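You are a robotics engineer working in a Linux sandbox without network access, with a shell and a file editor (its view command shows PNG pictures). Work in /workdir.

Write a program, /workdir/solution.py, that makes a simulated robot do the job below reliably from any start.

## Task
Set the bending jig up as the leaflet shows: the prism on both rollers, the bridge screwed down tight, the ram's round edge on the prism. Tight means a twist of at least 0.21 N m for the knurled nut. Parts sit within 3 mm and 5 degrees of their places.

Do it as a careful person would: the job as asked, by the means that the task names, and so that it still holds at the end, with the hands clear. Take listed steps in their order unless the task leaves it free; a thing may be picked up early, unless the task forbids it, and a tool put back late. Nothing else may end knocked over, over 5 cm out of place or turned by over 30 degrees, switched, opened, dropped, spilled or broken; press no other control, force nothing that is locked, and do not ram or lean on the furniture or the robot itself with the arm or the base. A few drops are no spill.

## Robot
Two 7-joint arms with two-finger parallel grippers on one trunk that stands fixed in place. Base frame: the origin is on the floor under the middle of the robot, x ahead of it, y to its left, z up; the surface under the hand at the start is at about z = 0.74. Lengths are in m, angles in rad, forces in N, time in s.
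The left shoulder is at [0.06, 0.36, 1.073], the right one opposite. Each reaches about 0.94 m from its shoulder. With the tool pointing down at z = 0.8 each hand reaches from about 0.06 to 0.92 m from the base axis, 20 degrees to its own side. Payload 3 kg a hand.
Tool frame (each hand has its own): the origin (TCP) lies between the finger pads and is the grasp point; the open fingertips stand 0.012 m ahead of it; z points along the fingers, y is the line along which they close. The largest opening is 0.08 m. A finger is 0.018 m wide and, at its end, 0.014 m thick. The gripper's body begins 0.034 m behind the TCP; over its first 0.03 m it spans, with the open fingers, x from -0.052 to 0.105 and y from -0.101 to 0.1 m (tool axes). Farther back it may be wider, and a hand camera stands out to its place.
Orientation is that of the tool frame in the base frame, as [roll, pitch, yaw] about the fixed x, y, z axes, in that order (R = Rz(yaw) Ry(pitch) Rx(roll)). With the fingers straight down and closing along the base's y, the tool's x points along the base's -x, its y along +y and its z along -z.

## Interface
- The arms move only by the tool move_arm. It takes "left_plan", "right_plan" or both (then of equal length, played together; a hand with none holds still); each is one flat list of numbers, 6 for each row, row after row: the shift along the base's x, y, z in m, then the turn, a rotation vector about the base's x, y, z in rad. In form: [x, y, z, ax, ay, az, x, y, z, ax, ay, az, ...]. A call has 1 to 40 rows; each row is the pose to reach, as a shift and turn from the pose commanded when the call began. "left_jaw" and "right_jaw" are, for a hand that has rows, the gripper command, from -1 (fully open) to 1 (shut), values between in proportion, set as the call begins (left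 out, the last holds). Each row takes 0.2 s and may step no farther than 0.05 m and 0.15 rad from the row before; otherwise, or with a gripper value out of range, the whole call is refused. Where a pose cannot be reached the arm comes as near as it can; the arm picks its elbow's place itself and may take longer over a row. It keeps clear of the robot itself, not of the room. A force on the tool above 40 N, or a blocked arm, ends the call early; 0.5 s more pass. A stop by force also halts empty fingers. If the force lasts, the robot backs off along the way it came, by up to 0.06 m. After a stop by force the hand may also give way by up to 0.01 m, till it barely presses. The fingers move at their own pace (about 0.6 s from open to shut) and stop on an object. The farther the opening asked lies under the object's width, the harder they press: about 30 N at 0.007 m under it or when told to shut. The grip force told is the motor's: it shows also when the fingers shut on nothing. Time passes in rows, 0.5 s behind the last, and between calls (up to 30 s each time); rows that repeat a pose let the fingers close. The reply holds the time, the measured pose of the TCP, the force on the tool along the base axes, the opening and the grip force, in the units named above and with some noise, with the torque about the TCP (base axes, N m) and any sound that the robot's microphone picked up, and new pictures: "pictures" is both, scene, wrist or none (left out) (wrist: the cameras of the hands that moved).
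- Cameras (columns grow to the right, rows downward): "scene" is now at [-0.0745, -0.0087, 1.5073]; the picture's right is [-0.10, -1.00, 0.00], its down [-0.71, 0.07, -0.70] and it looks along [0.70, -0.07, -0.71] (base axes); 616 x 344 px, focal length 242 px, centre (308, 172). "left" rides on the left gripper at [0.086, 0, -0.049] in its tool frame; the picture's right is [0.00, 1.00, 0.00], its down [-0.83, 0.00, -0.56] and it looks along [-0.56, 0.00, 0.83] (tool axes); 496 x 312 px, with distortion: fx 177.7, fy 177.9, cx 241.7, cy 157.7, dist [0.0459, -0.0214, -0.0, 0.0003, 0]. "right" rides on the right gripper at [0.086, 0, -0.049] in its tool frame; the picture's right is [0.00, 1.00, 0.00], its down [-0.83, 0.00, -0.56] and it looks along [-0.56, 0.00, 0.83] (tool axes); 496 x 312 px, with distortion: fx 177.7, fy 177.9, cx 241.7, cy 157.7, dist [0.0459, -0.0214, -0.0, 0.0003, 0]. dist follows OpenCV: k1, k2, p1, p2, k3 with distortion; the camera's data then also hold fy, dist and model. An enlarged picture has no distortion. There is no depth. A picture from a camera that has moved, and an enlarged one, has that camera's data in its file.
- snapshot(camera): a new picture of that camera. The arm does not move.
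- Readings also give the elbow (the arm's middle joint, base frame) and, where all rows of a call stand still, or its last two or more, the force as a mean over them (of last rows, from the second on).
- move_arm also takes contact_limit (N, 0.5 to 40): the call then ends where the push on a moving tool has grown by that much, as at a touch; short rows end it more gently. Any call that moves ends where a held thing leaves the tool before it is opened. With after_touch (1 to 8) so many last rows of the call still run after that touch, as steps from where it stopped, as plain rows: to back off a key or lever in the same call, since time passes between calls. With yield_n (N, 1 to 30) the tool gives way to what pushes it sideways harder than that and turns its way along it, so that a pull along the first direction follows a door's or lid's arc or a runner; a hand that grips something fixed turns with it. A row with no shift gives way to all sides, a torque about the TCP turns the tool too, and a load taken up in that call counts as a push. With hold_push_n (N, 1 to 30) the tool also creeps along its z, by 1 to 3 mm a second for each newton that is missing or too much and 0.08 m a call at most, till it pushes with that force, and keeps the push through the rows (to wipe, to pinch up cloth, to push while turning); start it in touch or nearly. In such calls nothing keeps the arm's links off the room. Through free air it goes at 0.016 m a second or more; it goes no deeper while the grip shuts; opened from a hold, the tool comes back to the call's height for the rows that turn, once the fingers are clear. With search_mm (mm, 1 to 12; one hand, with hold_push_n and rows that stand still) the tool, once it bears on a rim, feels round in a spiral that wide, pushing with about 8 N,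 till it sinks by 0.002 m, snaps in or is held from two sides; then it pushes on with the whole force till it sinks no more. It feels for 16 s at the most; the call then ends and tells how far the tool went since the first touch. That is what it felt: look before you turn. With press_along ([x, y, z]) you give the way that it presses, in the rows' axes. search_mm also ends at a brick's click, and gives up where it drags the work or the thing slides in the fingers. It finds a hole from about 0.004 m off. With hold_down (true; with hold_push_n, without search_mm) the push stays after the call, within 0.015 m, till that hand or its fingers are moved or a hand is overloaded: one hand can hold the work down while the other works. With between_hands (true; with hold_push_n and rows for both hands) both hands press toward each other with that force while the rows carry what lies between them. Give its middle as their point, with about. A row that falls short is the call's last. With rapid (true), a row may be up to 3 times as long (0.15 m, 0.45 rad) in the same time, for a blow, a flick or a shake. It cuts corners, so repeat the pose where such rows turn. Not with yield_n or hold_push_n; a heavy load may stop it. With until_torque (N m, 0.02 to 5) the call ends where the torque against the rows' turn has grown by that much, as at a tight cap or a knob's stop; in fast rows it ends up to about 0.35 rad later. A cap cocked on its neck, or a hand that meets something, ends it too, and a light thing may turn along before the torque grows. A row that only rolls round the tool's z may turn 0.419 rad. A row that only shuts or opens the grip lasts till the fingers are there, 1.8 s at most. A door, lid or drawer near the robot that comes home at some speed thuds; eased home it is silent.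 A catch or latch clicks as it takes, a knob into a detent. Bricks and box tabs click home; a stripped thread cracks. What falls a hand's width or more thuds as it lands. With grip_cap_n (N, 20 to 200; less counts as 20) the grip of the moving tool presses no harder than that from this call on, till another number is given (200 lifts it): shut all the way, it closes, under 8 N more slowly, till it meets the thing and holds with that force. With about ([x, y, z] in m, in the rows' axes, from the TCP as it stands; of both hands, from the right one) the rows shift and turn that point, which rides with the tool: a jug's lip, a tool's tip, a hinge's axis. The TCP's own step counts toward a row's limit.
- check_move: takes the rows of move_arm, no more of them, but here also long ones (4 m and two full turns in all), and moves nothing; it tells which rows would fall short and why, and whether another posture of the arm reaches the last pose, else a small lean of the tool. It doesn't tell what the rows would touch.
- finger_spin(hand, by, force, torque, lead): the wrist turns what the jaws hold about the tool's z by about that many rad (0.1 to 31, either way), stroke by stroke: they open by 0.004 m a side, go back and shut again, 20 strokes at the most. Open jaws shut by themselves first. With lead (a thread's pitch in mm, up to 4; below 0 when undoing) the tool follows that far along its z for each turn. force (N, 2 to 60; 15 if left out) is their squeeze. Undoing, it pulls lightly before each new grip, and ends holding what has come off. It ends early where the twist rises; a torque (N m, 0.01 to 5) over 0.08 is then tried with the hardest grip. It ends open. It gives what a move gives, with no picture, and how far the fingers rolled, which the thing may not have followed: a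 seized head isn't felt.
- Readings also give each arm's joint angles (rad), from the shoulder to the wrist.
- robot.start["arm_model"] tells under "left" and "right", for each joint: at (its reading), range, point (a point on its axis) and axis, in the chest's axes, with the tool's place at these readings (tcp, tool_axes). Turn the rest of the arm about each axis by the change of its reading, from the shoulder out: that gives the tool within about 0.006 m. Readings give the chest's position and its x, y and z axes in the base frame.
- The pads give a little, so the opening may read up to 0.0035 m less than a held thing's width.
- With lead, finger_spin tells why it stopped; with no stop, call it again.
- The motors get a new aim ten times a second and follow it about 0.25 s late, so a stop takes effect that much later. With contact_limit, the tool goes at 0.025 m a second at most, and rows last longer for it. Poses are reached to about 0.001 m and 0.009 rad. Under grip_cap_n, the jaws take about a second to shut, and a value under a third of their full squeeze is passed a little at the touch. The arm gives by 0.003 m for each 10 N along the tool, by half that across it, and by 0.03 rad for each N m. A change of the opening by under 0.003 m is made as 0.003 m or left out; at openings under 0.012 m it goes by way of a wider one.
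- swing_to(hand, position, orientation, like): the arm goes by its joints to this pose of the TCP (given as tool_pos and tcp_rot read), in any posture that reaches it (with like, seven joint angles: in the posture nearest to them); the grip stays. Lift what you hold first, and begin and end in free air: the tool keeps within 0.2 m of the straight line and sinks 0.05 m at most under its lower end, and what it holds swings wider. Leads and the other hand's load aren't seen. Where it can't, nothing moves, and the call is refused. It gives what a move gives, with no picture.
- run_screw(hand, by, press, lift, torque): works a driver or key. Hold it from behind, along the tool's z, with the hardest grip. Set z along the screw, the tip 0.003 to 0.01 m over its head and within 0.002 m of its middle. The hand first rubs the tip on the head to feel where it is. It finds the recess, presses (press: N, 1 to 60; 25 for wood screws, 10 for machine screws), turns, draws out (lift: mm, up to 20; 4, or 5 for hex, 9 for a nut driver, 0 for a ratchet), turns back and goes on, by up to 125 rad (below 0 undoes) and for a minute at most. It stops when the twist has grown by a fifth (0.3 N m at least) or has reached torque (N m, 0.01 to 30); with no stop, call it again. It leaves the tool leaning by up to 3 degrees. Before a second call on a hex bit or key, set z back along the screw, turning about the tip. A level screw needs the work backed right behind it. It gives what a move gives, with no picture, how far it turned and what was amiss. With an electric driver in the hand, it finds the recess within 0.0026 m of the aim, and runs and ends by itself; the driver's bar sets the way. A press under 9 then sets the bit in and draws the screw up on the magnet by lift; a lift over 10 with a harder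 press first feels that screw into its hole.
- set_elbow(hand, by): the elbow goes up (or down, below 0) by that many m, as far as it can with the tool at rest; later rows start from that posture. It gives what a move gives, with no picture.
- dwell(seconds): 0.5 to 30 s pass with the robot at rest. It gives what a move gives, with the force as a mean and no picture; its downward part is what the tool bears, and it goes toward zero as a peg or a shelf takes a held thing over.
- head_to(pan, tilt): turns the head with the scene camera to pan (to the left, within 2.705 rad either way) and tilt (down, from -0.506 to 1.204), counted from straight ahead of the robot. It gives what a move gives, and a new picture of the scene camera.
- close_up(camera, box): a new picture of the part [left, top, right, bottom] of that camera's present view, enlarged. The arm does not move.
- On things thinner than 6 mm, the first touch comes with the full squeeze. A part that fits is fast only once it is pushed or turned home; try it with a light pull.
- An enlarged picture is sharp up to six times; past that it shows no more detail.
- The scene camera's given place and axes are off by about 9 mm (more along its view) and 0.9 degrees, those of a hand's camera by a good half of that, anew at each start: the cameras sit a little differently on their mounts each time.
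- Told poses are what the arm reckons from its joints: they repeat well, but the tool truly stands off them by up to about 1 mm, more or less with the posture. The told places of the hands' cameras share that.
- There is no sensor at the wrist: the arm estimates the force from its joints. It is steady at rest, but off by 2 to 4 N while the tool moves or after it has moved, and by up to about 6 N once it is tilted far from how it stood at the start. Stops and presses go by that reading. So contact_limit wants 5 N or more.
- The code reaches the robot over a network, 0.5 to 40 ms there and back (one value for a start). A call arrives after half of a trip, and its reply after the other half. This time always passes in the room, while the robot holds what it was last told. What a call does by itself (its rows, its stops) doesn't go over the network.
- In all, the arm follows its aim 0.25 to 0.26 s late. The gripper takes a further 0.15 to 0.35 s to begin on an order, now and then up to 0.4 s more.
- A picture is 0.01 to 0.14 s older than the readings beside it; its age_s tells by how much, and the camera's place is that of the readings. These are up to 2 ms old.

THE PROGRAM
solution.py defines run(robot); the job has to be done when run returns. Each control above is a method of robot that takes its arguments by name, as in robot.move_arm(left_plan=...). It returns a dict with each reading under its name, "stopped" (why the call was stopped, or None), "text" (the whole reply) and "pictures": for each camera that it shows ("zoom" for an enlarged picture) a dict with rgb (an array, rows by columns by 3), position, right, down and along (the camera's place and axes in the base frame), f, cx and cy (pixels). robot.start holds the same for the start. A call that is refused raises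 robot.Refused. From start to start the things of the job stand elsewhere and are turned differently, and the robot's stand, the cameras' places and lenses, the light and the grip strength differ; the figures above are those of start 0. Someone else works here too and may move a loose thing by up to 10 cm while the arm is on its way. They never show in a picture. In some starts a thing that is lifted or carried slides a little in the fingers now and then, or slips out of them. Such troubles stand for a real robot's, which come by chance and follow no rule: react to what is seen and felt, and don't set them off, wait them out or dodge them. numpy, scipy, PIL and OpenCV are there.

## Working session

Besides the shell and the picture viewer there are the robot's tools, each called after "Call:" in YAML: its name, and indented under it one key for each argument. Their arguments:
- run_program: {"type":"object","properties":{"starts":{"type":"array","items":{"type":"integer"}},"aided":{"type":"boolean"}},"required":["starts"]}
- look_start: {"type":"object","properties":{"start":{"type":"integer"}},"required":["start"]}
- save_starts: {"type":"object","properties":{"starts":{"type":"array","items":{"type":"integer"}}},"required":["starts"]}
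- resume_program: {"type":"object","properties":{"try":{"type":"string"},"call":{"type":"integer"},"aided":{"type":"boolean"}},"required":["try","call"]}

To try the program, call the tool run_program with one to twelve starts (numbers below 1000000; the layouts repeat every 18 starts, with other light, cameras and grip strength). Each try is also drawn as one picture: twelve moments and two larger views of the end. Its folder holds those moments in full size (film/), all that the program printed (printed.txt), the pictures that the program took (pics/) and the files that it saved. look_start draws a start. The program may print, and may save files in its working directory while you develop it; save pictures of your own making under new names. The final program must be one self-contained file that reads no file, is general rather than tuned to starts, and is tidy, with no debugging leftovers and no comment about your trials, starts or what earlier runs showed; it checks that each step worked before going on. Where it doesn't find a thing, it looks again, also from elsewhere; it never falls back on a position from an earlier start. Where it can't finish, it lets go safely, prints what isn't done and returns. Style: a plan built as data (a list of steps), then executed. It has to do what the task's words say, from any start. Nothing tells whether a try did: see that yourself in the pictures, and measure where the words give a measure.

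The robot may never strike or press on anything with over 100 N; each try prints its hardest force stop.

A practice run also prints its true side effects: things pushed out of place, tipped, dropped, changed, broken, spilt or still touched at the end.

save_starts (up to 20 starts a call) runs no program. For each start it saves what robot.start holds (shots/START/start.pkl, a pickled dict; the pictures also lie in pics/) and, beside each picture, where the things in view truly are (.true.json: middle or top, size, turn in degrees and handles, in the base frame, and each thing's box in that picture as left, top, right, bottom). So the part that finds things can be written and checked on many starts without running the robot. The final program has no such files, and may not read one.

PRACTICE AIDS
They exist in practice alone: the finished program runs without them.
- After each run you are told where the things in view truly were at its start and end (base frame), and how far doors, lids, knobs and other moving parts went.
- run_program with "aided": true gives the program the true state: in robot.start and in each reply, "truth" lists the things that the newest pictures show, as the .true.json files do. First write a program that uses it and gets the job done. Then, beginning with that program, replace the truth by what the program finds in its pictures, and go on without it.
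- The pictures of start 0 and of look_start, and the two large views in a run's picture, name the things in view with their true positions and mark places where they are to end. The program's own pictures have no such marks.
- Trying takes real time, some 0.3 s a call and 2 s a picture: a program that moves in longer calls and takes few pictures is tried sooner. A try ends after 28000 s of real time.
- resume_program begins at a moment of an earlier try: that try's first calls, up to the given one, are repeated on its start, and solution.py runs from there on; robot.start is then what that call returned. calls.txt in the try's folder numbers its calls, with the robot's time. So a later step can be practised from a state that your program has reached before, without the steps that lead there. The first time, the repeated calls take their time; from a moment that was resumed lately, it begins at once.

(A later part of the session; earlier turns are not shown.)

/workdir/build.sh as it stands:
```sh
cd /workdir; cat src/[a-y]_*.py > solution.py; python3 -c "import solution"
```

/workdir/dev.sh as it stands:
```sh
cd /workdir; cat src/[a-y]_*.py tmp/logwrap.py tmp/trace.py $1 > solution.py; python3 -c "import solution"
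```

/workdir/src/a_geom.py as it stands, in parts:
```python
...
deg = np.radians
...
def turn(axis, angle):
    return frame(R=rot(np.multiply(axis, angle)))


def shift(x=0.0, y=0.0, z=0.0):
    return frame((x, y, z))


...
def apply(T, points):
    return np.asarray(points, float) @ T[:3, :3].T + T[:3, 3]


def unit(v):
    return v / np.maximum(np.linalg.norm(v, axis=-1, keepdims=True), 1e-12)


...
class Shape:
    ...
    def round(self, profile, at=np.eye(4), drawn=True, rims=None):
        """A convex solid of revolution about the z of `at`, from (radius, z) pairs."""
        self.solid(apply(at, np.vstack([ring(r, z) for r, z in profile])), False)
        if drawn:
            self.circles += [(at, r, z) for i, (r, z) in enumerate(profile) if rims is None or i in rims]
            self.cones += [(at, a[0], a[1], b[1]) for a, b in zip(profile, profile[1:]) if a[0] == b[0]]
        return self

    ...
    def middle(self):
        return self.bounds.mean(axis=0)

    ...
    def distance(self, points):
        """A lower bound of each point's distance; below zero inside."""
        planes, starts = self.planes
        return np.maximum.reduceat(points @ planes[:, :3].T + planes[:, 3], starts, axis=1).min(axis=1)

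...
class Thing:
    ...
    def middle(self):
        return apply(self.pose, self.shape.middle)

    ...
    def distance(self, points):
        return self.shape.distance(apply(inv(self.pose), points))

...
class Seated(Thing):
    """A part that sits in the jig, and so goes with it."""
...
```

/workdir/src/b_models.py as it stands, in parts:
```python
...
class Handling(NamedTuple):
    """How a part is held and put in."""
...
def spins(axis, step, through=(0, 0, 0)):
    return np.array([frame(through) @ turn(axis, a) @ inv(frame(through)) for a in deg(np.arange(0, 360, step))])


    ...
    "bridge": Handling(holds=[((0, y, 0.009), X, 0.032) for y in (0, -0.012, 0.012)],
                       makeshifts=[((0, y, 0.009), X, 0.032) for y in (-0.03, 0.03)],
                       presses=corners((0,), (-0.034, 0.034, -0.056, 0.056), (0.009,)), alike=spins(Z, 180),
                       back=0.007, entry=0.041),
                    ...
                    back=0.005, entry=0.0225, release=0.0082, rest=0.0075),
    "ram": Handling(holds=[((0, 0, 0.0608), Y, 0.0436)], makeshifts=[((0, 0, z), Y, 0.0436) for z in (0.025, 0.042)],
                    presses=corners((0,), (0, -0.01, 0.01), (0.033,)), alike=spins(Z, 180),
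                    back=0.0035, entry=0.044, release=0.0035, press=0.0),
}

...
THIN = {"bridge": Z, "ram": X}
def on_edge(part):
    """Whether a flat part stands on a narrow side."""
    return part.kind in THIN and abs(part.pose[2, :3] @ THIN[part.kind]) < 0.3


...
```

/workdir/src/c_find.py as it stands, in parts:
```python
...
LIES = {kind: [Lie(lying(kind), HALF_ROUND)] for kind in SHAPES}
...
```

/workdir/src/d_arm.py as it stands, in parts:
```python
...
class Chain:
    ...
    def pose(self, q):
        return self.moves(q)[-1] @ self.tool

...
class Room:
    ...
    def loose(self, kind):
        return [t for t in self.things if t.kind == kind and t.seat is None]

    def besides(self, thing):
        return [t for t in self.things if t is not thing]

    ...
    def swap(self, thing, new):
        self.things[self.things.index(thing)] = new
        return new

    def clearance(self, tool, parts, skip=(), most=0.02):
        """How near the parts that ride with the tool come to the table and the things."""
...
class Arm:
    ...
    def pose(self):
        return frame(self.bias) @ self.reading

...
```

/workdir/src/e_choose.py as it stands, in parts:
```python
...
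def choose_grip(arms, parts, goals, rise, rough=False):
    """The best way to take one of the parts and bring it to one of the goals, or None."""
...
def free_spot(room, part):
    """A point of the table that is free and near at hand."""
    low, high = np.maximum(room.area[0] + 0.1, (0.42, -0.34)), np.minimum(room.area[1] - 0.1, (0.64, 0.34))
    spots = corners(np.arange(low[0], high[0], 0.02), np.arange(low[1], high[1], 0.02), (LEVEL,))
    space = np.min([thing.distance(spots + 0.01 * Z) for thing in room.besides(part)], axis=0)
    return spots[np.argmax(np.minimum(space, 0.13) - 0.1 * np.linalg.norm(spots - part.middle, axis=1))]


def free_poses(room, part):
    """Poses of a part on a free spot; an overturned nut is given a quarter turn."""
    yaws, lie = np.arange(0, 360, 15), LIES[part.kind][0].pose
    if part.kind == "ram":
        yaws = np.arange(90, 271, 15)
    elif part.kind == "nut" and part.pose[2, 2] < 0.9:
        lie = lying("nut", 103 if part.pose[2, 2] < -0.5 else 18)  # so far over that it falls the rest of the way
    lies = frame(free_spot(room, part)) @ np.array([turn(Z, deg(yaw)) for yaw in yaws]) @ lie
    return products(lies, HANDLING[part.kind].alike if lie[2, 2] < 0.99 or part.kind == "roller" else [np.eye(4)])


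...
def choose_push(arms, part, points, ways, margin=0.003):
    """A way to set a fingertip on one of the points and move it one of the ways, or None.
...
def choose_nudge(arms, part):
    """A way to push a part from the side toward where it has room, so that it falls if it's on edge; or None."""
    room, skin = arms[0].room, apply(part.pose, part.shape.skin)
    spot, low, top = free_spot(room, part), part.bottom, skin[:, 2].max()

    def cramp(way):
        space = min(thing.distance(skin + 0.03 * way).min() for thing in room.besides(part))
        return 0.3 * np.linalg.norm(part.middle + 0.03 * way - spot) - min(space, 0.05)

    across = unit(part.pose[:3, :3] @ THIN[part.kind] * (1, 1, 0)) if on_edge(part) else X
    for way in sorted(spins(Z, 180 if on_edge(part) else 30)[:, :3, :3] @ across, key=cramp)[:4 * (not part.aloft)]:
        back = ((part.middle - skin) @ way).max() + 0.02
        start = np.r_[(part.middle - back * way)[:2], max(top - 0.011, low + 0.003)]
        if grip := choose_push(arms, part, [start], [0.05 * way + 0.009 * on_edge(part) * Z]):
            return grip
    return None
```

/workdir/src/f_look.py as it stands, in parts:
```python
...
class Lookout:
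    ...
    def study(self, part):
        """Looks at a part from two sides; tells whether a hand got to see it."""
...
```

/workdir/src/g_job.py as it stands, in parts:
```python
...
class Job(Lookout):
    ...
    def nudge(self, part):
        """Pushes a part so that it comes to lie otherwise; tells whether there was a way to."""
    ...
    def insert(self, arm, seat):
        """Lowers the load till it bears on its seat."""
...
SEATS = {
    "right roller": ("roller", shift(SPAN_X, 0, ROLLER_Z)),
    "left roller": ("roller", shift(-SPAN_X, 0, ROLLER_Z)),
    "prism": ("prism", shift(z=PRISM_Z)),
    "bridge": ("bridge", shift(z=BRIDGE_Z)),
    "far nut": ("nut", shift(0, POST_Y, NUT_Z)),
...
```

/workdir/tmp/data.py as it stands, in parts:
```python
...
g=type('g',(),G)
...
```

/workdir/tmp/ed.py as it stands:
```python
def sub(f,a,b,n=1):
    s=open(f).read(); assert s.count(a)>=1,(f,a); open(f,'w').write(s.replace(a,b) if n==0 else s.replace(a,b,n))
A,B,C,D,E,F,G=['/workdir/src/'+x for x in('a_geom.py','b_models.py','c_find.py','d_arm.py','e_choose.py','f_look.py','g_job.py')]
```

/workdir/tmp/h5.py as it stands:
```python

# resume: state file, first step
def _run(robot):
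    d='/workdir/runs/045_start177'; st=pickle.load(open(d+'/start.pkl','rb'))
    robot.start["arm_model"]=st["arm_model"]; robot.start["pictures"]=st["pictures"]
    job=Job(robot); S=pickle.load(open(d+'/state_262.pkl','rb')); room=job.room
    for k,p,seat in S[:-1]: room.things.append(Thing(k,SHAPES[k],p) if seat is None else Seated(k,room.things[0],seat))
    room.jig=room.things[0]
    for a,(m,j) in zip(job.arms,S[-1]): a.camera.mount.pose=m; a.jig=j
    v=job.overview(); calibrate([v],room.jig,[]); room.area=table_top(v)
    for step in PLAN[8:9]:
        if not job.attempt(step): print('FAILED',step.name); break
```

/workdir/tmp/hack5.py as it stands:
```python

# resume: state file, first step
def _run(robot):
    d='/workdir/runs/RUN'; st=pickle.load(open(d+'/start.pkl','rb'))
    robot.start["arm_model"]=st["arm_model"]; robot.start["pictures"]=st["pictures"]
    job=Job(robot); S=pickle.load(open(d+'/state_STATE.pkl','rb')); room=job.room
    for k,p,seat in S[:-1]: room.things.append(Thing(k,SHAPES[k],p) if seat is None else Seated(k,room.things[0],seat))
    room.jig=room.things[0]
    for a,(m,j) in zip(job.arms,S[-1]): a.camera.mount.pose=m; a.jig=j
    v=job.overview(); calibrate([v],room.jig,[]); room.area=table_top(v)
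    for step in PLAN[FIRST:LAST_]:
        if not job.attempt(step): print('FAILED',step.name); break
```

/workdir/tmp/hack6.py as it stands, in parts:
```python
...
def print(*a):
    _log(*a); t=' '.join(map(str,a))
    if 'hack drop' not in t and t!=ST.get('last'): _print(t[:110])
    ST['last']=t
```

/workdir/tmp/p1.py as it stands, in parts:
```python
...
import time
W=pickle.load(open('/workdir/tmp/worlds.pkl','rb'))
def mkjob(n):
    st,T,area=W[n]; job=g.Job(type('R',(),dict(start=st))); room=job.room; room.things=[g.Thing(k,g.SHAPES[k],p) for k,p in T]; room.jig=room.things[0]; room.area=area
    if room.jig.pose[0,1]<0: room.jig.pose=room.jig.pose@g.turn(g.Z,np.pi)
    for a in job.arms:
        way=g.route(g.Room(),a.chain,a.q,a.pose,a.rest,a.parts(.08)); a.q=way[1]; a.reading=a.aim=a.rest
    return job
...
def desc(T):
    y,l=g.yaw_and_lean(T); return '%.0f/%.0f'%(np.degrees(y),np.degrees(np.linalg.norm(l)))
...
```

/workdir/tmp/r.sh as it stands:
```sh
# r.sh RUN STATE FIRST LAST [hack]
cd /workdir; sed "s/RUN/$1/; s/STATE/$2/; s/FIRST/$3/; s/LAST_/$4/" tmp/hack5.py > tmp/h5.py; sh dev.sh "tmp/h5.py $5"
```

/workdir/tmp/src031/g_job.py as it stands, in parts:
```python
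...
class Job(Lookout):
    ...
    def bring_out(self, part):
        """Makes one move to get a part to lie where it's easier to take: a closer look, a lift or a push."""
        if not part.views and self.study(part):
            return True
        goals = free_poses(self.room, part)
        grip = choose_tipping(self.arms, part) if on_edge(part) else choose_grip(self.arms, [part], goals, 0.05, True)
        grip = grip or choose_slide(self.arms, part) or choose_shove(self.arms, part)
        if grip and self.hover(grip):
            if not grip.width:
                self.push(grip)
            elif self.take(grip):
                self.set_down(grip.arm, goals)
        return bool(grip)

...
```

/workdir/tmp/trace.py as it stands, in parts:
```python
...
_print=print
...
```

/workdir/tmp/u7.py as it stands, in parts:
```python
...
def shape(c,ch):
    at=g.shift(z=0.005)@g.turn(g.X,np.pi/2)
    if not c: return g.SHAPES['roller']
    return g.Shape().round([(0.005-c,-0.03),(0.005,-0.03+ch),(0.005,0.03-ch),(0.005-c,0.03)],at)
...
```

```bash
cd /workdir; cat src/c_find.py | sed -n 1,125p; python3 - <<'EOF'
import sys; sys.path.insert(0,'/workdir/tmp')
from ed import *
sub(E,"max(top - 0.011, low + 0.003)]","max(top - 0.011, low + 0.003)]")
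EOF
cat > tmp/hack7.py <<'EOF'

VAR=[(0.016,0.03),(0.005,0.012),(0.011,0.02),(0.02,0.05)]; CNT=[0]
def choose_nudge(arms, part):
    room, skin = arms[0].room, apply(part.pose, part.shape.skin)
    spot, low, top = free_spot(room, part), part.bottom, skin[:, 2].max()
    def cramp(way):
        space = min(thing.distance(skin + 0.03 * way).min() for thing in room.besides(part))
        return 0.3 * np.linalg.norm(part.middle + 0.03 * way - spot) - min(space, 0.05)
    across = unit(part.pose[:3, :3] @ THIN[part.kind] * (1, 1, 0)) if on_edge(part) else X
    if CNT[0]>=len(VAR): raise SystemExit
    down,up=VAR[CNT[0]]; CNT[0]+=1; _print('variant',down,up)
    for way in sorted(spins(Z, 180 if on_edge(part) else 30)[:, :3, :3] @ across, key=cramp)[:4 * (not part.aloft)]:
        back = ((part.middle - skin) @ way).max() + 0.02
        start = np.r_[(part.middle - back * way)[:2], max(top - down, low + 0.003)]
        if grip := choose_push(arms, part, [start], [0.05 * way + up * on_edge(part) * Z]):
            return grip
    return None
EOF
sh tmp/r.sh 048_start10 249 5 6 tmp/hack7.py
```

```text
# ---------------------------------------------------------------- finding things

TINTS = {"table": (0, 0, -0.1), "grey": (0.135, 0.075, -0.1), "dark": (0.115, 0.1, -0.7),
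         "wood": (0.31, -0.18, -0.35), "brass": (0.28, -0.42, -0.4), "blue": (-0.1, 0.29, -0.5)}
COLOURS = {"jig": {"dark"}, "leaflet": set(TINTS) - {"table"}, "board": {"wood"}, "holder": {"wood"},
           "prism": {"grey"}, "bridge": {"blue"}, "nut": {"brass"}, "ram": {"grey", "dark"},
           "roller": {"grey", "dark"}, "fingers": {"grey", "dark"}}
ON_TABLE, LOOSE = (0.005, 0.005, 0, 0, 0, 0.15), (0.003, 0.003, 0.003, 0.25, 0.25, 0.25)
WIDE, MIDDLING = (0.004, 0.003, 0.002, 0.001, 0.0007), (0.003, 0.0015, 0.0007)
LEVELS = 0, 0.0078, 0.0158  # over the table: the board's floor, and its ribs or the jig's plate
CLOSE = (0.0025, 0.0015, 0.001, 0.0005, 0.0003)


def lying(kind, tilt=0.0, axis=Y):
    """The pose of a thing tilted by some degrees, with its middle over the origin and its lowest point at zero."""
    shape, pose = SHAPES[kind], turn(axis, deg(tilt))
    return shift(*-apply(pose, shape.middle)[:2], -apply(pose, shape.vertices)[:, 2].min()) @ pose


class Lie(NamedTuple):
    """A way in which a thing rests."""
    pose: np.ndarray
    yaws: list  # the turns about the vertical that look different
    doubt: float = 0.0  # what speaks against it
    spread: tuple = ON_TABLE


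HALF_ROUND, ALL_ROUND = deg(np.arange(0, 180, 7.5)), deg(np.arange(0, 360, 7.5))
LIES = {kind: [Lie(lying(kind), HALF_ROUND)] for kind in SHAPES}
LIES["leaflet"] = [Lie(lying("leaflet"), deg(np.arange(45, 136, 3)))]
LIES["board"] = [Lie(lying("board"), ALL_ROUND)]
LIES["bridge"] += [Lie(lying("bridge", 90), HALF_ROUND, 0.05)]
LIES["ram"] = [Lie(lying("ram", 84.4), ALL_ROUND), Lie(lying("ram", 90, X), ALL_ROUND, 0.12)]
LIES["nut"] = [Lie(lying("nut"), [0.0]), Lie(lying("nut", 180), [0.0], 0.03)]
LIES["nut"] += [Lie(lying("nut", 90), ALL_ROUND[::2], 0.03)]
LIES["nut"] += [Lie(lying("nut", tilt), ALL_ROUND[::2], 0.08, LOOSE) for tilt in (25, 50, 155)]


def around(point, reach):
    return np.array([point[:2] - reach, point[:2] + reach])


class Chart:
    """A view's colours laid out on a level plane."""

    def __init__(self, view, z, area, step):
        self.eye, self.z, self.low, self.step = view.pose[:3, 3], z, area[0], step
        x, y = np.meshgrid(*(np.arange(a, b, step) for a, b in area.T))
        self.points = np.dstack([x, y, np.full_like(x, z)])
        pixels = view.project(self.points)
        self.seen = view.inside(pixels, 1)
        off = (view.tints(pixels)[:, :, None] - np.array(list(TINTS.values()))) / (0.05, 0.05, 0.22)
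        likely = np.exp(-0.5 * np.minimum((off ** 2).sum(axis=-1), 100))
        self.shares = dict(zip(TINTS, np.moveaxis(likely / likely.sum(axis=-1, keepdims=True), -1, 0) * self.seen))

    def cover(self, thing, floor, ceiling, low, size):
        """The cells that a thing covers as seen from the eye, counting what of it lies between two heights."""
        mask = np.zeros(size, np.float32)
        for tips in thing.shape.tips:
            p = apply(thing.pose, tips)
            if p[:, 2].max() > floor:
                drop = self.eye[2] - np.clip(p[:, 2:], floor, min(ceiling, self.eye[2] - 0.005))
                flat = self.eye[:2] + (p[:, :2] - self.eye[:2]) * (self.eye[2] - self.z) / drop
                cells = np.clip((flat - low) / self.step, -3e4, 3e4)
                cv2.fillConvexPoly(mask, cv2.convexHull(np.int32(cells * 16)), 1, shift=4)
        return mask

    def template(self, thing, low, size):
        """Weights that give one for the thing's colour all within its silhouette and none on the rim round it."""
        bottom = thing.hull[:, 2].min()
        floor = thing.middle[2] if thing.kind in ("ram", "roller") else bottom
        inside = self.cover(thing, floor, bottom + 0.042 if thing.kind in ("jig", "leaflet") else np.inf, low, size)
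        rim = cv2.dilate(inside, np.ones((9, 9))) - inside
        return inside / max(inside.sum(), 1) - rim / max(rim.sum(), 1)

    def evidence(self, kind, screens):
        """How surely each cell has the colour of a kind, and the same with the hidden cells left open."""
        def covered(screen, floor, margin):
            kernel = np.ones((2 * margin + 1,) * 2)
            return cv2.dilate(self.cover(screen, floor, np.inf, self.low, self.seen.shape), kernel) > 0

        shares, hidden = {colour: self.shares[colour] for colour in COLOURS[kind]}, ~self.seen
        for screen in screens:
            hidden |= covered(screen, self.z, 1)
            floors = dict.fromkeys(COLOURS[screen.kind], 0) | ({"grey": LEVEL + 0.02} if screen.kind == "jig" else {})
            for colour in shares.keys() & floors:
                shares[colour] = shares[colour] * ~covered(screen, floors[colour], round(0.003 / self.step))
        share = sum(shares.values())
        return np.float32(share), np.float32(np.maximum(share, 0.4 * hidden))


def cell_size(thing):
    return np.clip(np.sqrt(np.sort(np.ptp(thing.shape.bounds, axis=0))[1:].prod()) / 24, 0.0012, 0.005)


def table_top(view):
    """The low and high corners of the table's top, within the arms' range."""
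    chart = Chart(view, LEVEL, RANGE, 0.008)
    green = cv2.morphologyEx(np.uint8(chart.shares["table"] > 0.5), cv2.MORPH_OPEN, np.ones((7, 7)))
    return np.percentile(chart.points[green > 0][:, :2], [2, 98], axis=0)


def matches(view, kind, lie, area, screens):
    """Poses of a thing on the table whose silhouette fits the view's colours."""
    thing = Thing(kind, SHAPES[kind], shift(z=LEVEL) @ lie.pose)
    span, step = np.ptp(thing.hull, axis=0), cell_size(thing)
    chart = Chart(view, min(thing.middle[2], LEVEL + 0.02), area, step)
    share, evidence = chart.evidence(kind, screens)
    half = int((0.55 * np.hypot(*span[:2]) + min(span[2], 0.04)) / step) + 5
    play, found = int(0.4 * span[:2].max() / step) + 2, []
    padded = cv2.copyMakeBorder(evidence, *[half + play] * 4, cv2.BORDER_CONSTANT, value=0.4)
    mass = cv2.GaussianBlur(share, (0, 0), 0.3 * np.sqrt(span[0] * span[1]) / step)
    for _ in range(8):
        _, peak, _, (i, j) = cv2.minMaxLoc(mass)
        if peak < 0.15:
            break
        cv2.circle(mass, (i, j), int(0.6 * span[:2].max() / step), 0, -1)
        seed, window, row = chart.points[j, i, :2], padded[j:, i:][:2 * (half + play) + 1, :2 * (half + play) + 1], []
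        for yaw in lie.yaws:
            pose = shift(*seed) @ turn(Z, yaw) @ thing.pose
            template = chart.template(thing.at(pose), seed - half * step, (2 * half + 1,) * 2)
            _, score, _, at = cv2.minMaxLoc(cv2.matchTemplate(window, template, cv2.TM_CCORR))
            row.append((score, thing.at(shift(*(np.array(at) - play) * step) @ pose)))
```

Call:
resume_program:
  try: "runs/048_start10"
  call: 249

```text
start 10: the program ran to its end; ended at 551 s after 39 calls; force stops 0; side effects: jig bridge was dropped, not set down; jig prism was dropped, not set down; picture: runs/049_start10/film.png
truly, at the start (base frame, m): support roller middle [0.645, 0.287, 0.761], turned -103.0 degrees; support roller middle [0.632, 0.227, 0.761], turned -103.0 degrees; concrete prism middle [0.498, -0.177, 0.76], turned 72.0 degrees; blue bridge middle [0.633, -0.182, 0.749], turned 80.0 degrees; loading ram middle [0.668, -0.413, 0.75], turned 95.0 degrees; knurled nut middle [0.462, 0.264, 0.747], turned -79.0 degrees; knurled nut middle [0.712, 0.119, 0.747], turned -12.0 degrees; parts board middle [0.673, 0.249, 0.75], turned -103.0 degrees; wooden holder middle [0.693, -0.3, 0.754], turned -90.0 degrees; bending jig base middle [0.658, -0.01, 0.81], turned -90.0 degrees; leaflet middle [0.91, 0.015, 0.873], turned -94.0 degrees
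truly, at the end (base frame, m): support roller middle [0.659, -0.06, 0.78], turned -90.0 degrees; support roller middle [0.659, 0.04, 0.78], turned 90.0 degrees; concrete prism middle [0.658, -0.01, 0.805], turned 90.0 degrees; blue bridge middle [0.606, -0.153, 0.756], turned 82.0 degrees; loading ram middle [0.668, -0.413, 0.75], turned 95.0 degrees; knurled nut middle [0.462, 0.264, 0.747], turned -79.0 degrees; knurled nut middle [0.712, 0.119, 0.747], turned -12.0 degrees; wooden holder middle [0.693, -0.3, 0.754], turned -90.0 degrees; bending jig base middle [0.658, -0.01, 0.81], turned -90.0 degrees; leaflet middle [0.91, 0.015, 0.873], turned -94.0 degrees; parts board middle [0.673, 0.25, 0.75], turned -103.0 degrees
variant 0.016 0.03
variant 0.005 0.012
variant 0.011 0.02
variant 0.02 0.05
```

```bash
cd /workdir; cut -c1-210 runs/049_start10/trace.txt | tail -40; cat runs/049_start10/calls.txt | tail -12 | cut -c1-260
```

```text
   1    0 calibrate [0.59] mount [-1.1, 2.7, -0.0, -0.8, -0.4, -0.1] jig jig [658.4, -9.3, 810.0] yaw -90 tilt 0  
   1    0 ===== set the bridge on the posts
   1    0 choose_grip NONE 
   1    0 study > 
   4  469  measure True [1.0] bridge [612.3, -119.3, 756.0] yaw 66 tilt 90  
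   7  473  measure True [0.98, 0.94] bridge [612.2, -119.2, 756.2] yaw 110 tilt 90  
   7  473 study done 
   7  473 choose_grip NONE 
   7  473  choose_push NONE (cpu 15)
   7  473  choose_push right [610.0, -155.9, 769.1] yaw 90 lean 5 by [0.004 0.05  0.03 ] 
   8  494  push > 
  15  504   measure True [0.94] bridge [612.1, -119.2, 756.0] yaw 62 tilt 90  
  15  504  push done 
  15  504 nudge True (cpu 18)
  15  504 choose_grip NONE 
  15  504  choose_push right [615.2, -90.2, 781.9] yaw 30 lean 35 by [-0.005 -0.05   0.012] 
  16  510  push > 
  23  520   measure True [0.93] bridge [611.6, -128.2, 756.1] yaw 63 tilt 90  
  23  520  push done 
  23  520 nudge True 
  23  520 choose_grip NONE 
  23  520  choose_push right [619.2, -97.3, 775.4] yaw 30 lean 20 by [-0.007 -0.05   0.02 ] 
  24  523  push > 
  31  534   measure True [0.93] bridge [609.2, -145.3, 756.0] yaw 97 tilt 90  
  31  534  push done 
  31  534 nudge True 
  31  534 choose_grip NONE 
  31  534  choose_push right [616.2, -117.1, 764.1] yaw 90 lean 0 by [-0.012 -0.048  0.05 ] 
  32  539  push > 
  39  551   measure True [0.95] bridge [606.4, -152.8, 756.0] yaw 70 tilt 90  
  39  551  push done 
  39  551 nudge True 
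  39  551 choose_grip NONE 
277 531.6 s move_arm
278 533.5 s move_arm
279 533.6 s snapshot
280 533.8 s close_up
281 539.3 s move_arm
282 540.0 s move_arm
283 540.7 s move_arm
284 544.8 s move_arm
285 548.9 s move_arm
286 550.9 s move_arm
287 550.9 s snapshot
288 551.1 s close_up
```

```bash
cd /workdir; grep -n -A3 "def aloft" src/a_geom.py; grep -n "on_edge\|THIN" src/*.py; sed -n 125,200p src/c_find.py
```

```text
342:    def aloft(self):
343-        """Whether it lies higher than anything but the jig could hold it."""
344-        return self.bottom > LEVEL + 0.03
345-
src/b_models.py:163:THIN = {"bridge": Z, "ram": X}
src/b_models.py:166:def on_edge(part):
src/b_models.py:168:    return part.kind in THIN and abs(part.pose[2, :3] @ THIN[part.kind]) < 0.3
src/e_choose.py:278:    across = unit(part.pose[:3, :3] @ THIN[part.kind] * (1, 1, 0)) if on_edge(part) else X
src/e_choose.py:279:    for way in sorted(spins(Z, 180 if on_edge(part) else 30)[:, :3, :3] @ across, key=cramp)[:4 * (not part.aloft)]:
src/e_choose.py:282:        if grip := choose_push(arms, part, [start], [0.05 * way + 0.009 * on_edge(part) * Z]):
src/g_job.py:95:        if not part.views and self.study(part) or on_edge(part) and self.nudge(part):
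            row.append((score, thing.at(shift(*(np.array(at) - play) * step) @ pose)))
        peaks = [m for k, m in enumerate(row) if m[0] >= max(0.25, *(row[(k + d) % len(row)][0] for d in range(-2, 3)))]
        found += [match for _, match in sorted(peaks, key=lambda m: -m[0])[:4]]
    return found


def likeness(view, thing, others):
    """How well the colours in and round a thing's silhouette bear it out, up to one."""
    area = around(thing.middle, 0.6 * np.linalg.norm(np.ptp(thing.shape.bounds, axis=0)) + 0.03)
    chart = Chart(view, min(thing.middle[2], thing.hull[:, 2].min() + 0.02), area, cell_size(thing))
    evidence = chart.evidence(thing.kind, others + view.hand)[1]
    return float((chart.template(thing, chart.low, evidence.shape) * evidence).sum())


def settle(thing, eye, others):
    """A part moved along the line of sight to each level that could bear it, with what speaks against that."""
    stands, way, found = [other for other in others if other.kind in ("board", "jig")], eye - thing.middle, []
    if thing.kind not in HANDLING or not stands:
        return [(0.0, thing)]
    for height in LEVELS:
        moved = thing.at(frame(way * (LEVEL + height - thing.bottom) / way[2]) @ thing.pose)
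        skin = apply(moved.pose, thing.shape.skin)
        sole = skin[skin[:, 2] < moved.bottom + 0.0012]
        borne, sunk = (np.min([s.distance(sole + z * Z) for s in stands], axis=0) < 0 for z in (-0.002, 0.002))
        if (borne.any() or not height) and sunk.mean() < 0.7:
            found.append((0.08 * (sunk.mean() > 0.1), moved))
    return found


def refine(thing, views, others, spread, starts=1, about=None, widths=MIDDLING, marks=(), least=0.2):
    """Fits a thing, and marks that go with it, to the views from some starts within the spread; gives the supports."""
    pairs = [(view, mark, others + view.hand) for view in views for mark in (thing, *marks)]
    freedom = Freedom(thing, spread, frame(thing.middle) if about is None else about)
    return best_fit(pairs, freedom, starts, widths, least)


def search(view, kind, others, area, guesses=()):
    """The things of a kind that a view shows in an area, each with a merit up to two, the likeliest first."""
    found, tries = [], [(guess.at(guess.pose), -0.06 * bool(guess.views), ON_TABLE) for guess in guesses]
    for lie in LIES[kind]:
        for thing in matches(view, kind, lie, area, others + view.hand):
            levels = settle(thing, view.pose[:3, 3], others)
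            tries += [(moved, lie.doubt + doubt, lie.spread) for doubt, moved in levels]
    for thing, doubt, spread in tries:
        support = refine(thing, [view], others, spread, 3)[0]
        found.append((support + likeness(view, thing, others) - doubt, thing))
    found.sort(key=lambda m: -m[0])
    size = np.ptp(SHAPES[kind].bounds, axis=0).max()
    return [(merit, t) for k, (merit, t) in enumerate(found)
            if all(np.linalg.norm(t.middle - u.middle) > 0.6 * size for _, u in found[:k])]


def calibrate(views, jig, others):
    """Finds how a camera sits; a hand's goes by its pads, and also tells where the jig stands. Gives the supports."""
    mount, pads, sightings = views[0].mount, [(view, part, ()) for view in views for part in view.hand[:1]], []
    freedoms = [Freedom(mount, (0.009, 0.009, 0.02, 0.02, 0.02, 0.02))]
    if pads:
        best_fit(pads, Freedom(mount, (0.008, 0.008, 0.014, 0, 0, 0.01)), 30, WIDE)
        freedoms = [Freedom(mount, (0.0006, 0.0006, 0.0006, 0.012, 0.012, 0.012), inv(CAMERA)),
                    Freedom(jig, (0.02, 0.02, 0, 0, 0, 0.05))]
    for view in views:
        for _, seen in search(view, "jig", others, around(jig.place, 0.17))[:1]:
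            seen.pose = aligned("jig", seen.pose, jig.pose)
            if refine(seen, [view], others, (0.006, 0.006, 0.012, 0.015, 0.015, 0.08), 8, widths=WIDE)[0] > 0.55:
                sightings.append((view, view.project(seen.hull) / view.focal))
    if not sightings:
        return [0.0]

    def misses(value):
        for freedom, part in zip(freedoms, np.split(value, [6])):
            freedom.set(part)
        return np.concatenate([value] + [(v.project(jig.hull) / v.focal - p).ravel() / 0.001 for v, p in sightings])

    misses(least_squares(misses, np.concatenate([f.value for f in freedoms]), loss="soft_l1").x)
    edges = fit([(view, jig, others + view.hand) for view in views] + 4 * pads, freedoms, CLOSE)
    return supports(edges[:len(views)])
```

```bash
cd /workdir/tmp; cp -r ../src src048; python3 - <<'EOF'
from ed import *
sub(B,"""makeshifts=[((0, y, 0.009), X, 0.032) for y in (-0.03, 0.03)],""",
"""makeshifts=[((0, y, 0.009), X, 0.032) for y in (-0.03, 0.03)]
                       + [((x, 0, 0.009), Z, 0.018) for x in (-0.011, 0.011)],""")
sub(B,"""Handling(holds=[((0, 0, 0.0608), Y, 0.0436)], makeshifts=[((0, 0, z), Y, 0.0436) for z in (0.025, 0.042)],
""","""Handling(holds=[((0, 0, 0.0608), Y, 0.0436)],
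                    makeshifts=[((0, 0, z), Y, 0.0436) for z in (0.025, 0.042)]
                    + [((0, y, 0.042), X, 0.0136) for y in (-0.013, 0.013)],
""")
sub(E,'''    """Poses of a part on a free spot; an overturned nut is given a quarter turn."""
    yaws, lie = np.arange(0, 360, 15), LIES[part.kind][0].pose
    if part.kind == "ram":
''','''    """Poses of a part on a free spot; one that is on edge or overturned leans so far that it falls the rest."""
    yaws, lie = np.arange(0, 360, 15), LIES[part.kind][0].pose
    if on_edge(part):
        lie = shift(z=0.02) @ turn(Y, deg(-40)) @ LIES[part.kind][1].pose
    elif part.kind == "ram":
''')
sub(E,"""else 18)  # so far over that it falls the rest of the way""","else 18)")
sub(E,'''toward where it has room, so that it falls if it's on edge; or None."""''','''toward where it has room, or None."""''')
sub(E,"""    across = unit(part.pose[:3, :3] @ THIN[part.kind] * (1, 1, 0)) if on_edge(part) else X
    for way in sorted(spins(Z, 180 if on_edge(part) else 30)[:, :3, :3] @ across, key=cramp)[:4 * (not part.aloft)]:
""","""    for way in sorted(spins(Z, 30)[:, :3, 0], key=cramp)[:4 * (not part.aloft)]:
""")
sub(E,"[0.05 * way + 0.009 * on_edge(part) * Z]","[0.05 * way]")
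sub(G,"if not part.views and self.study(part) or on_edge(part) and self.nudge(part):","if not part.views and self.study(part):")
EOF
cat > p3.py <<'EOF'
from p1 import *
rng=np.random.default_rng(int(sys.argv[1]))
for n in range(int(sys.argv[1]),18,2):
  for kind in ('bridge','ram'):
    job=mkjob(n); room=job.room
    for k,seat in g.SEATS.values():
        if k==kind: break
        room.swap(room.loose(k)[0],g.Seated(k,room.jig,seat))
    p=room.loose(kind)[0]; mid=p.middle.copy()
    for _ in range(50):
        p.pose=g.shift(*(mid[:2]+rng.normal(0,0.03,2)),g.LEVEL)@g.turn(g.Z,rng.uniform(0,6.28))@g.LIES[kind][1].pose
        if room.clearance(g.shift(z=0.003),[p],[p],0.002)>0.001: break
    t0=time.time(); c=g.choose_grip(job.arms,[p],g.free_poses(room,p),0.05,True)
    print(n,kind,np.round(p.middle,3),'%s %s>%s w %.3f'%(c.arm.hand[0],desc(c.grasp),desc(c.goal@c.pose),c.width) if c else 'NONE','%.0fs'%(time.time()-t0),flush=True)
EOF
cd ..; sh build.sh; cd tmp; export OMP_NUM_THREADS=1; python3 p3.py 0 > p3a.txt & python3 p3.py 1 > p3b.txt; wait; cat p3a.txt p3b.txt
```

```text
0 bridge [ 0.755 -0.209  0.756] r -75/0>15/40 w 0.018 0s
0 ram [ 0.541 -0.096  0.762] r 58/0>30/40 w 0.014 0s
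2 bridge [ 0.607 -0.257  0.756] r -74/0>15/40 w 0.018 0s
2 ram [ 0.684 -0.177  0.762] r 91/0>30/40 w 0.014 0s
4 bridge [ 0.526 -0.33   0.756] r -7/0>15/40 w 0.018 0s
4 ram [ 0.77  -0.047  0.762] NONE 0s
6 bridge [ 0.561 -0.245  0.756] r -80/0>15/40 w 0.018 0s
6 ram [ 0.852 -0.316  0.762] r -36/17>6/35 w 0.014 0s
8 bridge [ 0.808 -0.144  0.756] r 89/0>15/40 w 0.018 0s
8 ram [ 0.542 -0.076  0.762] r -36/0>45/40 w 0.014 0s
10 bridge [ 0.603 -0.188  0.756] r -41/0>15/40 w 0.018 0s
10 ram [ 0.685 -0.408  0.762] r 22/0>-0/40 w 0.014 0s
12 bridge [ 0.676 -0.145  0.756] r 66/0>15/40 w 0.018 0s
12 ram [ 0.978 -0.271  0.762] NONE 0s
14 bridge [ 0.905 -0.17   0.756] r 49/31>17/42 w 0.018 0s
14 ram [ 0.63  -0.275  0.762] r -46/0>15/40 w 0.014 0s
16 bridge [ 0.528 -0.09   0.756] r 13/0>30/40 w 0.018 0s
16 ram [ 0.65  -0.126  0.762] r -69/0>15/40 w 0.014 0s
1 bridge [0.522 0.151 0.756] l -38/0>-45/40 w 0.018 0s
1 ram [ 0.405 -0.102  0.762] r 62/0>30/40 w 0.014 0s
3 bridge [ 0.77  -0.155  0.756] r 108/0>15/40 w 0.018 0s
3 ram [ 0.497 -0.067  0.762] r 104/0>30/40 w 0.014 0s
5 bridge [ 0.858 -0.124  0.756] r 19/15>10/42 w 0.018 0s
5 ram [ 0.607 -0.12   0.762] r 55/0>15/40 w 0.014 0s
7 bridge [ 0.438 -0.297  0.756] r -0/0>15/40 w 0.018 0s
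7 ram [ 0.759 -0.179  0.762] r 83/0>15/40 w 0.014 0s
9 bridge [ 0.793 -0.108  0.756] r 79/0>15/40 w 0.018 0s
9 ram [ 0.523 -0.03   0.762] l -46/0>-30/40 w 0.014 0s
11 bridge [ 0.736 -0.136  0.756] r 75/0>15/40 w 0.018 0s
11 ram [ 0.599 -0.33   0.762] r 37/0>15/40 w 0.014 0s
13 bridge [ 0.765 -0.138  0.756] NONE 0s
13 ram [ 0.442 -0.316  0.762] r -38/0>15/40 w 0.014 0s
15 bridge [ 0.543 -0.091  0.756] r 11/0>30/40 w 0.018 0s
15 ram [ 0.728 -0.381  0.762] r 20/0>-0/40 w 0.014 0s
17 bridge [ 0.358 -0.231  0.756] r 84/0>15/40 w 0.018 0s
17 ram [ 0.499 -0.389  0.762] r -58/0>15/40 w 0.014 0s
```

```bash
cd /workdir; sh tmp/r.sh 048_start10 249 5 6
```

```text
(no output)
```

Call:
resume_program:
  try: "runs/048_start10"
  call: 249

```text
start 10: the program ran to its end; ended at 676 s after 155 calls; force stops 0; side effects: jig bridge was dropped, not set down; jig prism was dropped, not set down; picture: runs/050_start10/film.png
truly, at the start (base frame, m): support roller middle [0.645, 0.287, 0.761], turned -103.0 degrees; support roller middle [0.632, 0.227, 0.761], turned -103.0 degrees; concrete prism middle [0.498, -0.177, 0.76], turned 72.0 degrees; blue bridge middle [0.633, -0.182, 0.749], turned 80.0 degrees; loading ram middle [0.668, -0.413, 0.75], turned 95.0 degrees; knurled nut middle [0.462, 0.264, 0.747], turned -79.0 degrees; knurled nut middle [0.712, 0.119, 0.747], turned -12.0 degrees; parts board middle [0.673, 0.249, 0.75], turned -103.0 degrees; wooden holder middle [0.693, -0.3, 0.754], turned -90.0 degrees; bending jig base middle [0.658, -0.01, 0.81], turned -90.0 degrees; leaflet middle [0.91, 0.015, 0.873], turned -94.0 degrees
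truly, at the end (base frame, m): support roller middle [0.659, -0.06, 0.78], turned -90.0 degrees; support roller middle [0.659, 0.04, 0.78], turned 90.0 degrees; concrete prism middle [0.658, -0.01, 0.805], turned 90.0 degrees; blue bridge middle [0.658, -0.01, 0.854], turned 90.0 degrees; loading ram middle [0.668, -0.413, 0.75], turned 95.0 degrees; knurled nut middle [0.462, 0.264, 0.747], turned -79.0 degrees; knurled nut middle [0.712, 0.119, 0.747], turned -12.0 degrees; bending jig base middle [0.658, -0.01, 0.81], turned -90.0 degrees; leaflet middle [0.91, 0.015, 0.873], turned -94.0 degrees; parts board middle [0.673, 0.25, 0.75], turned -103.0 degrees; wooden holder middle [0.693, -0.3, 0.754], turned -90.0 degrees
```

```bash
cd /workdir; grep -v "force on the tool" runs/050_start10/trace.txt | cut -c1-170 | head -90
```

```text
   1    0 calibrate [0.58] mount [-1.1, 2.7, 0.1, -0.8, -0.4, -0.1] jig jig [658.4, -9.3, 810.0] yaw -90 tilt 0  
   1    0 ===== set the bridge on the posts
   1    0 choose_grip NONE 
   1    0 study > 
   4  470  measure True [1.0] bridge [612.3, -119.4, 756.0] yaw 57 tilt 90  
   7  473  measure True [0.99, 0.94] bridge [612.4, -119.2, 756.2] yaw 110 tilt 90  
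   7  473 study done 
   7  473 choose_grip NONE 
   7  473 choose_grip NONE 
   7  473 choose_push right [578.5, -116.7, 786.3] yaw 30 lean 0 by [-0.026 -0.097  0.   ] 
  10  476  measure True [0.99, 0.94, 0.93] bridge [612.2, -119.2, 756.3] yaw 114 tilt 90  
  10  476 hover True 
  10  476 push > 
  13  483  move False {'contact_limit': 8.0} rows 21 at [578.1, -116.6, 784.1] yaw 30 lean 0 short 9.6 mm 0.00 F [-0.7  1.  -0.2] T [-0.12 -0.18  0.05] q [ 0.04  0.61  0.
  14  488  move True {'hold_push_n': 12, 'press_along': [0, 0, -1], 'contact_limit': 20} rows 21 at [554.4, -211.7, 784.1] yaw 30 lean 0 short 2.5 mm 0.01 F [ 0.4  3.6 11
  17  490  measure True [0.93] bridge [587.9, -214.4, 756.3] yaw 120 tilt 90  
  17  490 push done 
  17  490 choose_grip NONE 
  17  490 choose_grip right [588.0, -214.5, 774.3] yaw -3 lean 0 > [525.7, -261.1, 786.0] yaw 15 lean 40 op 38 rough 
  20  492  measure True [0.97, 0.96] bridge [588.0, -214.4, 756.4] yaw 119 tilt 90  
  20  492 hover True 
  23  497  measure True [0.97, 0.96, 0.7] bridge [588.1, -214.5, 756.5] yaw 120 tilt 89  
  27  501  measure_load [1.0] [-1.0, -9.0, 18.7, -69.2, -69.3, -69.6]  
  27  501 take True gap 17.6 
  27  501 set_down > 
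   [28 t=503] ELBOW right [0.2391, -0.484, 1.316] move
   [29 t=507] ELBOW right [0.272, -0.4978, 1.2801] move
  32  511 set_down done 
  32  511 choose_grip NONE 
  32  511 study > 
  35  514  measure True [0.94] bridge [519.6, -240.1, 756.1] yaw -106 tilt 90  
  38  518  measure True [0.92, 0.94] bridge [519.4, -240.0, 756.3] yaw -127 tilt 90  
  38  518 study done 
  38  518 choose_grip NONE 
  38  518 choose_grip right [519.5, -240.0, 774.3] yaw 16 lean 0 > [525.7, -261.1, 786.0] yaw 15 lean 40 op 38 rough 
  41  520  measure True [0.92, 0.94, 0.92] bridge [519.6, -240.1, 756.3] yaw -130 tilt 90  
  41  520 hover True 
  44  525  measure True [0.9, 0.96, 0.71] bridge [519.8, -240.1, 756.4] yaw -163 tilt 90  
  48  529  measure_load [0.99] [-0.8, -9.0, 19.1, -69.4, -69.4, -69.3]  
  48  529 take True gap 17.6 
  48  529 set_down > 
  53  541 set_down done 
  53  541 choose_grip NONE 
  53  541 study > 
  56  544  measure True [0.97] bridge [519.1, -241.2, 756.1] yaw -104 tilt 90  
  59  547  measure True [0.95, 0.96] bridge [519.3, -241.2, 756.2] yaw -123 tilt 90  
  59  547 study done 
  59  547 choose_grip NONE 
  59  547 choose_grip right [519.3, -241.1, 774.2] yaw 16 lean 0 > [525.7, -261.1, 786.0] yaw 15 lean 40 op 38 rough 
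  62  550  measure True [0.95, 0.93, 1.0] bridge [519.3, -241.1, 756.3] yaw -126 tilt 90  
  62  550 hover True 
  65  554  measure True [0.95, 1.0, 0.62] bridge [519.3, -241.1, 756.3] yaw -147 tilt 90  
  69  558  measure_load [1.0] [-1.3, -9.1, 19.1, -69.1, -69.5, -69.6]  
  69  558 take True gap 17.6 
  69  558 set_down > 
  74  569 set_down done 
  74  569 choose_grip NONE 
  74  569 study > 
  77  572  measure True [0.95] bridge [519.4, -242.0, 756.1] yaw -103 tilt 90  
  80  575  measure True [0.95, 0.97] bridge [519.4, -241.9, 756.2] yaw -120 tilt 90  
  80  575 study done 
  80  575  choose_push right [484.0, -303.2, 773.3] yaw 15 lean 0 by [0.025 0.043 0.   ] 
  81  578  push > 
  88  589   measure True [0.85] bridge [520.7, -234.1, 756.0] yaw 83 tilt 90  
  88  589  push done 
  88  589 nudge True 
  88  589 choose_grip NONE 
  88  589 choose_grip right [520.7, -234.1, 774.0] yaw 13 lean 0 > [525.7, -261.1, 786.0] yaw 15 lean 40 op 38 rough 
  91  591  measure True [0.91, 1.0] bridge [520.7, -234.2, 756.0] yaw 101 tilt 90  
  91  591 hover True 
  94  595  measure True [0.84, 1.0, 0.91] bridge [520.9, -234.2, 756.1] yaw 111 tilt 90  
  98  599  measure_load [0.99] [-0.4, -9.1, 18.9, -68.9, -69.5, -69.4]  
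  98  599 take True gap 17.6 
  98  599 set_down > 
 103  611 set_down done 
 103  611 choose_grip NONE 
 103  611 study > 
 106  614  measure True [0.94] bridge [518.4, -240.7, 756.1] yaw -107 tilt 90  
 109  617  measure True [0.94, 0.98] bridge [518.3, -240.7, 756.2] yaw -128 tilt 90  
 109  617 study done 
 109  617 choose_grip NONE 
 109  617 choose_grip right [518.3, -240.7, 774.2] yaw 15 lean 0 > [525.7, -261.1, 786.0] yaw 15 lean 40 op 38 rough 
 112  620  measure True [0.95, 0.98, 0.89] bridge [518.4, -240.7, 756.2] yaw -130 tilt 90  
 112  620 hover True 
 115  625  measure True [0.97, 0.96, 0.78] bridge [518.7, -240.6, 756.3] yaw -158 tilt 90  
 119  629  measure_load [0.99] [-0.9, -9.0, 18.7, -69.1, -69.7, -69.5]  
 119  629 take True gap 17.6 
 119  629 set_down > 
 124  639 set_down done 
 124  639 choose_grip NONE 
```

```bash
cd /workdir/tmp; python3 - <<'EOF'
from ed import *
sub(B,"for x in (-0.011, 0.011)],","for x in (-0.013, 0.013)],")
sub(E,"shift(z=0.02) @ turn(Y, deg(-40))","shift(z=0.008) @ turn(Y, deg(-39))")
EOF
cd ..; sh build.sh; cd tmp; export OMP_NUM_THREADS=1; python3 p3.py 0 > p3a.txt & python3 p3.py 1 > p3b.txt; wait; cat p3a.txt p3b.txt | awk '{print $2,$(NF-4),$(NF-3),$(NF-1)}' | sort | head -40;  cd ..; sh tmp/r.sh 048_start10 249 5 6
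```

```text
bridge 0.765 -0.138 NONE
bridge l -38/0>-45/39 0.018
bridge r -0/0>15/39 0.018
bridge r -41/0>15/39 0.018
bridge r -7/0>15/39 0.018
bridge r -74/0>15/39 0.018
bridge r -75/0>15/39 0.018
bridge r -80/0>15/39 0.018
bridge r 108/0>15/39 0.018
bridge r 11/0>30/39 0.018
bridge r 13/0>30/39 0.018
bridge r 18/21>7/36 0.018
bridge r 49/31>17/41 0.018
bridge r 66/0>15/39 0.018
bridge r 75/0>15/39 0.018
bridge r 79/0>15/39 0.018
bridge r 84/0>15/39 0.018
bridge r 89/0>15/39 0.018
ram 0.77 -0.047 NONE
ram 0.978 -0.271 NONE
ram l -46/0>-30/39 0.014
ram r -36/0>45/39 0.014
ram r -36/17>6/34 0.014
ram r -38/0>15/39 0.014
ram r -46/0>15/39 0.014
ram r -58/0>15/39 0.014
ram r -69/0>15/39 0.014
ram r 104/0>30/39 0.014
ram r 20/0>-0/39 0.014
ram r 22/0>-0/39 0.014
ram r 37/0>15/39 0.014
ram r 55/0>15/39 0.014
ram r 58/0>30/39 0.014
ram r 62/0>30/39 0.014
ram r 83/0>15/39 0.014
ram r 91/0>30/39 0.014
```

Call:
resume_program:
  try: "runs/048_start10"
  call: 249

```text
start 10: the program ran to its end; ended at 546 s after 61 calls; force stops 0; side effects: jig bridge was dropped, not set down; jig prism was dropped, not set down; picture: runs/051_start10/film.png
truly, at the start (base frame, m): support roller middle [0.645, 0.287, 0.761], turned -103.0 degrees; support roller middle [0.632, 0.227, 0.761], turned -103.0 degrees; concrete prism middle [0.498, -0.177, 0.76], turned 72.0 degrees; blue bridge middle [0.633, -0.182, 0.749], turned 80.0 degrees; loading ram middle [0.668, -0.413, 0.75], turned 95.0 degrees; knurled nut middle [0.462, 0.264, 0.747], turned -79.0 degrees; knurled nut middle [0.712, 0.119, 0.747], turned -12.0 degrees; parts board middle [0.673, 0.249, 0.75], turned -103.0 degrees; wooden holder middle [0.693, -0.3, 0.754], turned -90.0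 degrees; bending jig base middle [0.658, -0.01, 0.81], turned -90.0 degrees; leaflet middle [0.91, 0.015, 0.873], turned -94.0 degrees
truly, at the end (base frame, m): support roller middle [0.659, -0.06, 0.78], turned -90.0 degrees; support roller middle [0.659, 0.04, 0.78], turned 90.0 degrees; concrete prism middle [0.658, -0.01, 0.805], turned 90.0 degrees; blue bridge middle [0.658, -0.01, 0.854], turned 90.0 degrees; loading ram middle [0.668, -0.413, 0.75], turned 95.0 degrees; knurled nut middle [0.462, 0.264, 0.747], turned -79.0 degrees; knurled nut middle [0.712, 0.119, 0.747], turned -12.0 degrees; bending jig base middle [0.658, -0.01, 0.81], turned -90.0 degrees; leaflet middle [0.91, 0.015, 0.873], turned -94.0 degrees; parts board middle [0.673, 0.25, 0.75], turned -103.0 degrees; wooden holder middle [0.693, -0.3, 0.754], turned -90.0 degrees
```

```bash
cd /workdir; grep -v "force on the tool" runs/051_start10/trace.txt | cut -c1-170 | sed -n 18,40p
```

```text
  17  490 choose_grip NONE 
  17  490 choose_grip right [587.4, -214.8, 776.3] yaw -4 lean 0 > [525.9, -261.9, 776.0] yaw 15 lean 39 op 38 rough 
  20  492  measure True [0.93, 0.96] bridge [587.3, -214.8, 756.4] yaw 124 tilt 90  
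  20  492 hover True 
  23  496  measure True [0.95, 0.91, 0.82] bridge [587.4, -214.7, 756.5] yaw 125 tilt 89  
  27  500  measure_load [1.0] [-1.0, -9.1, 20.8, -69.1, -69.3, -70.1]  
  27  500 take True gap 17.6 
  27  500 set_down > 
   [28 t=503] ELBOW right [0.2449, -0.4889, 1.31] move
   [29 t=506] ELBOW right [0.2751, -0.5009, 1.2741] move
  29  506  move False {'contact_limit': 8.0} rows 14 at [526.2, -262.3, 773.7] yaw 15 lean 40 short 2.3 mm 0.01 F [-1.2 -1.  -1.2] T [ 0.33 -0.03  0.11] q [-0.81  0.71  0
  32  511 set_down done 
  32  511 choose_grip NONE 
  32  511 study > 
  35  514  measure True [0.99] bridge [524.4, -257.8, 749.1] yaw 105 tilt 0  
  38  517  measure True [0.99, 0.9] bridge [524.4, -257.9, 749.2] yaw 105 tilt 0  
  38  517 study done 
  38  517 choose_grip right [524.4, -257.9, 756.2] yaw 15 lean 0 > [658.4, -9.3, 860.3] yaw -0 lean 0 op 52  
  41  520  measure True [0.99, 0.91, 0.82] bridge [524.4, -257.8, 749.2] yaw 105 tilt 0  
  41  520 hover True 
  44  524  measure True [0.88, 0.92, 0.82] bridge [524.9, -257.7, 749.2] yaw 105 tilt 0  
  48  529  measure_load [0.88] [-0.6, 0.0, 16.9, 127.0, 127.1, 0.4]  
  48  529 take True gap 31.7 
```

```bash
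cd /workdir; sh dev.sh; awk 'length>120{print FILENAME": "FNR}' src/*.py; cp -r src tmp/src052
```

```text
(no output)
```

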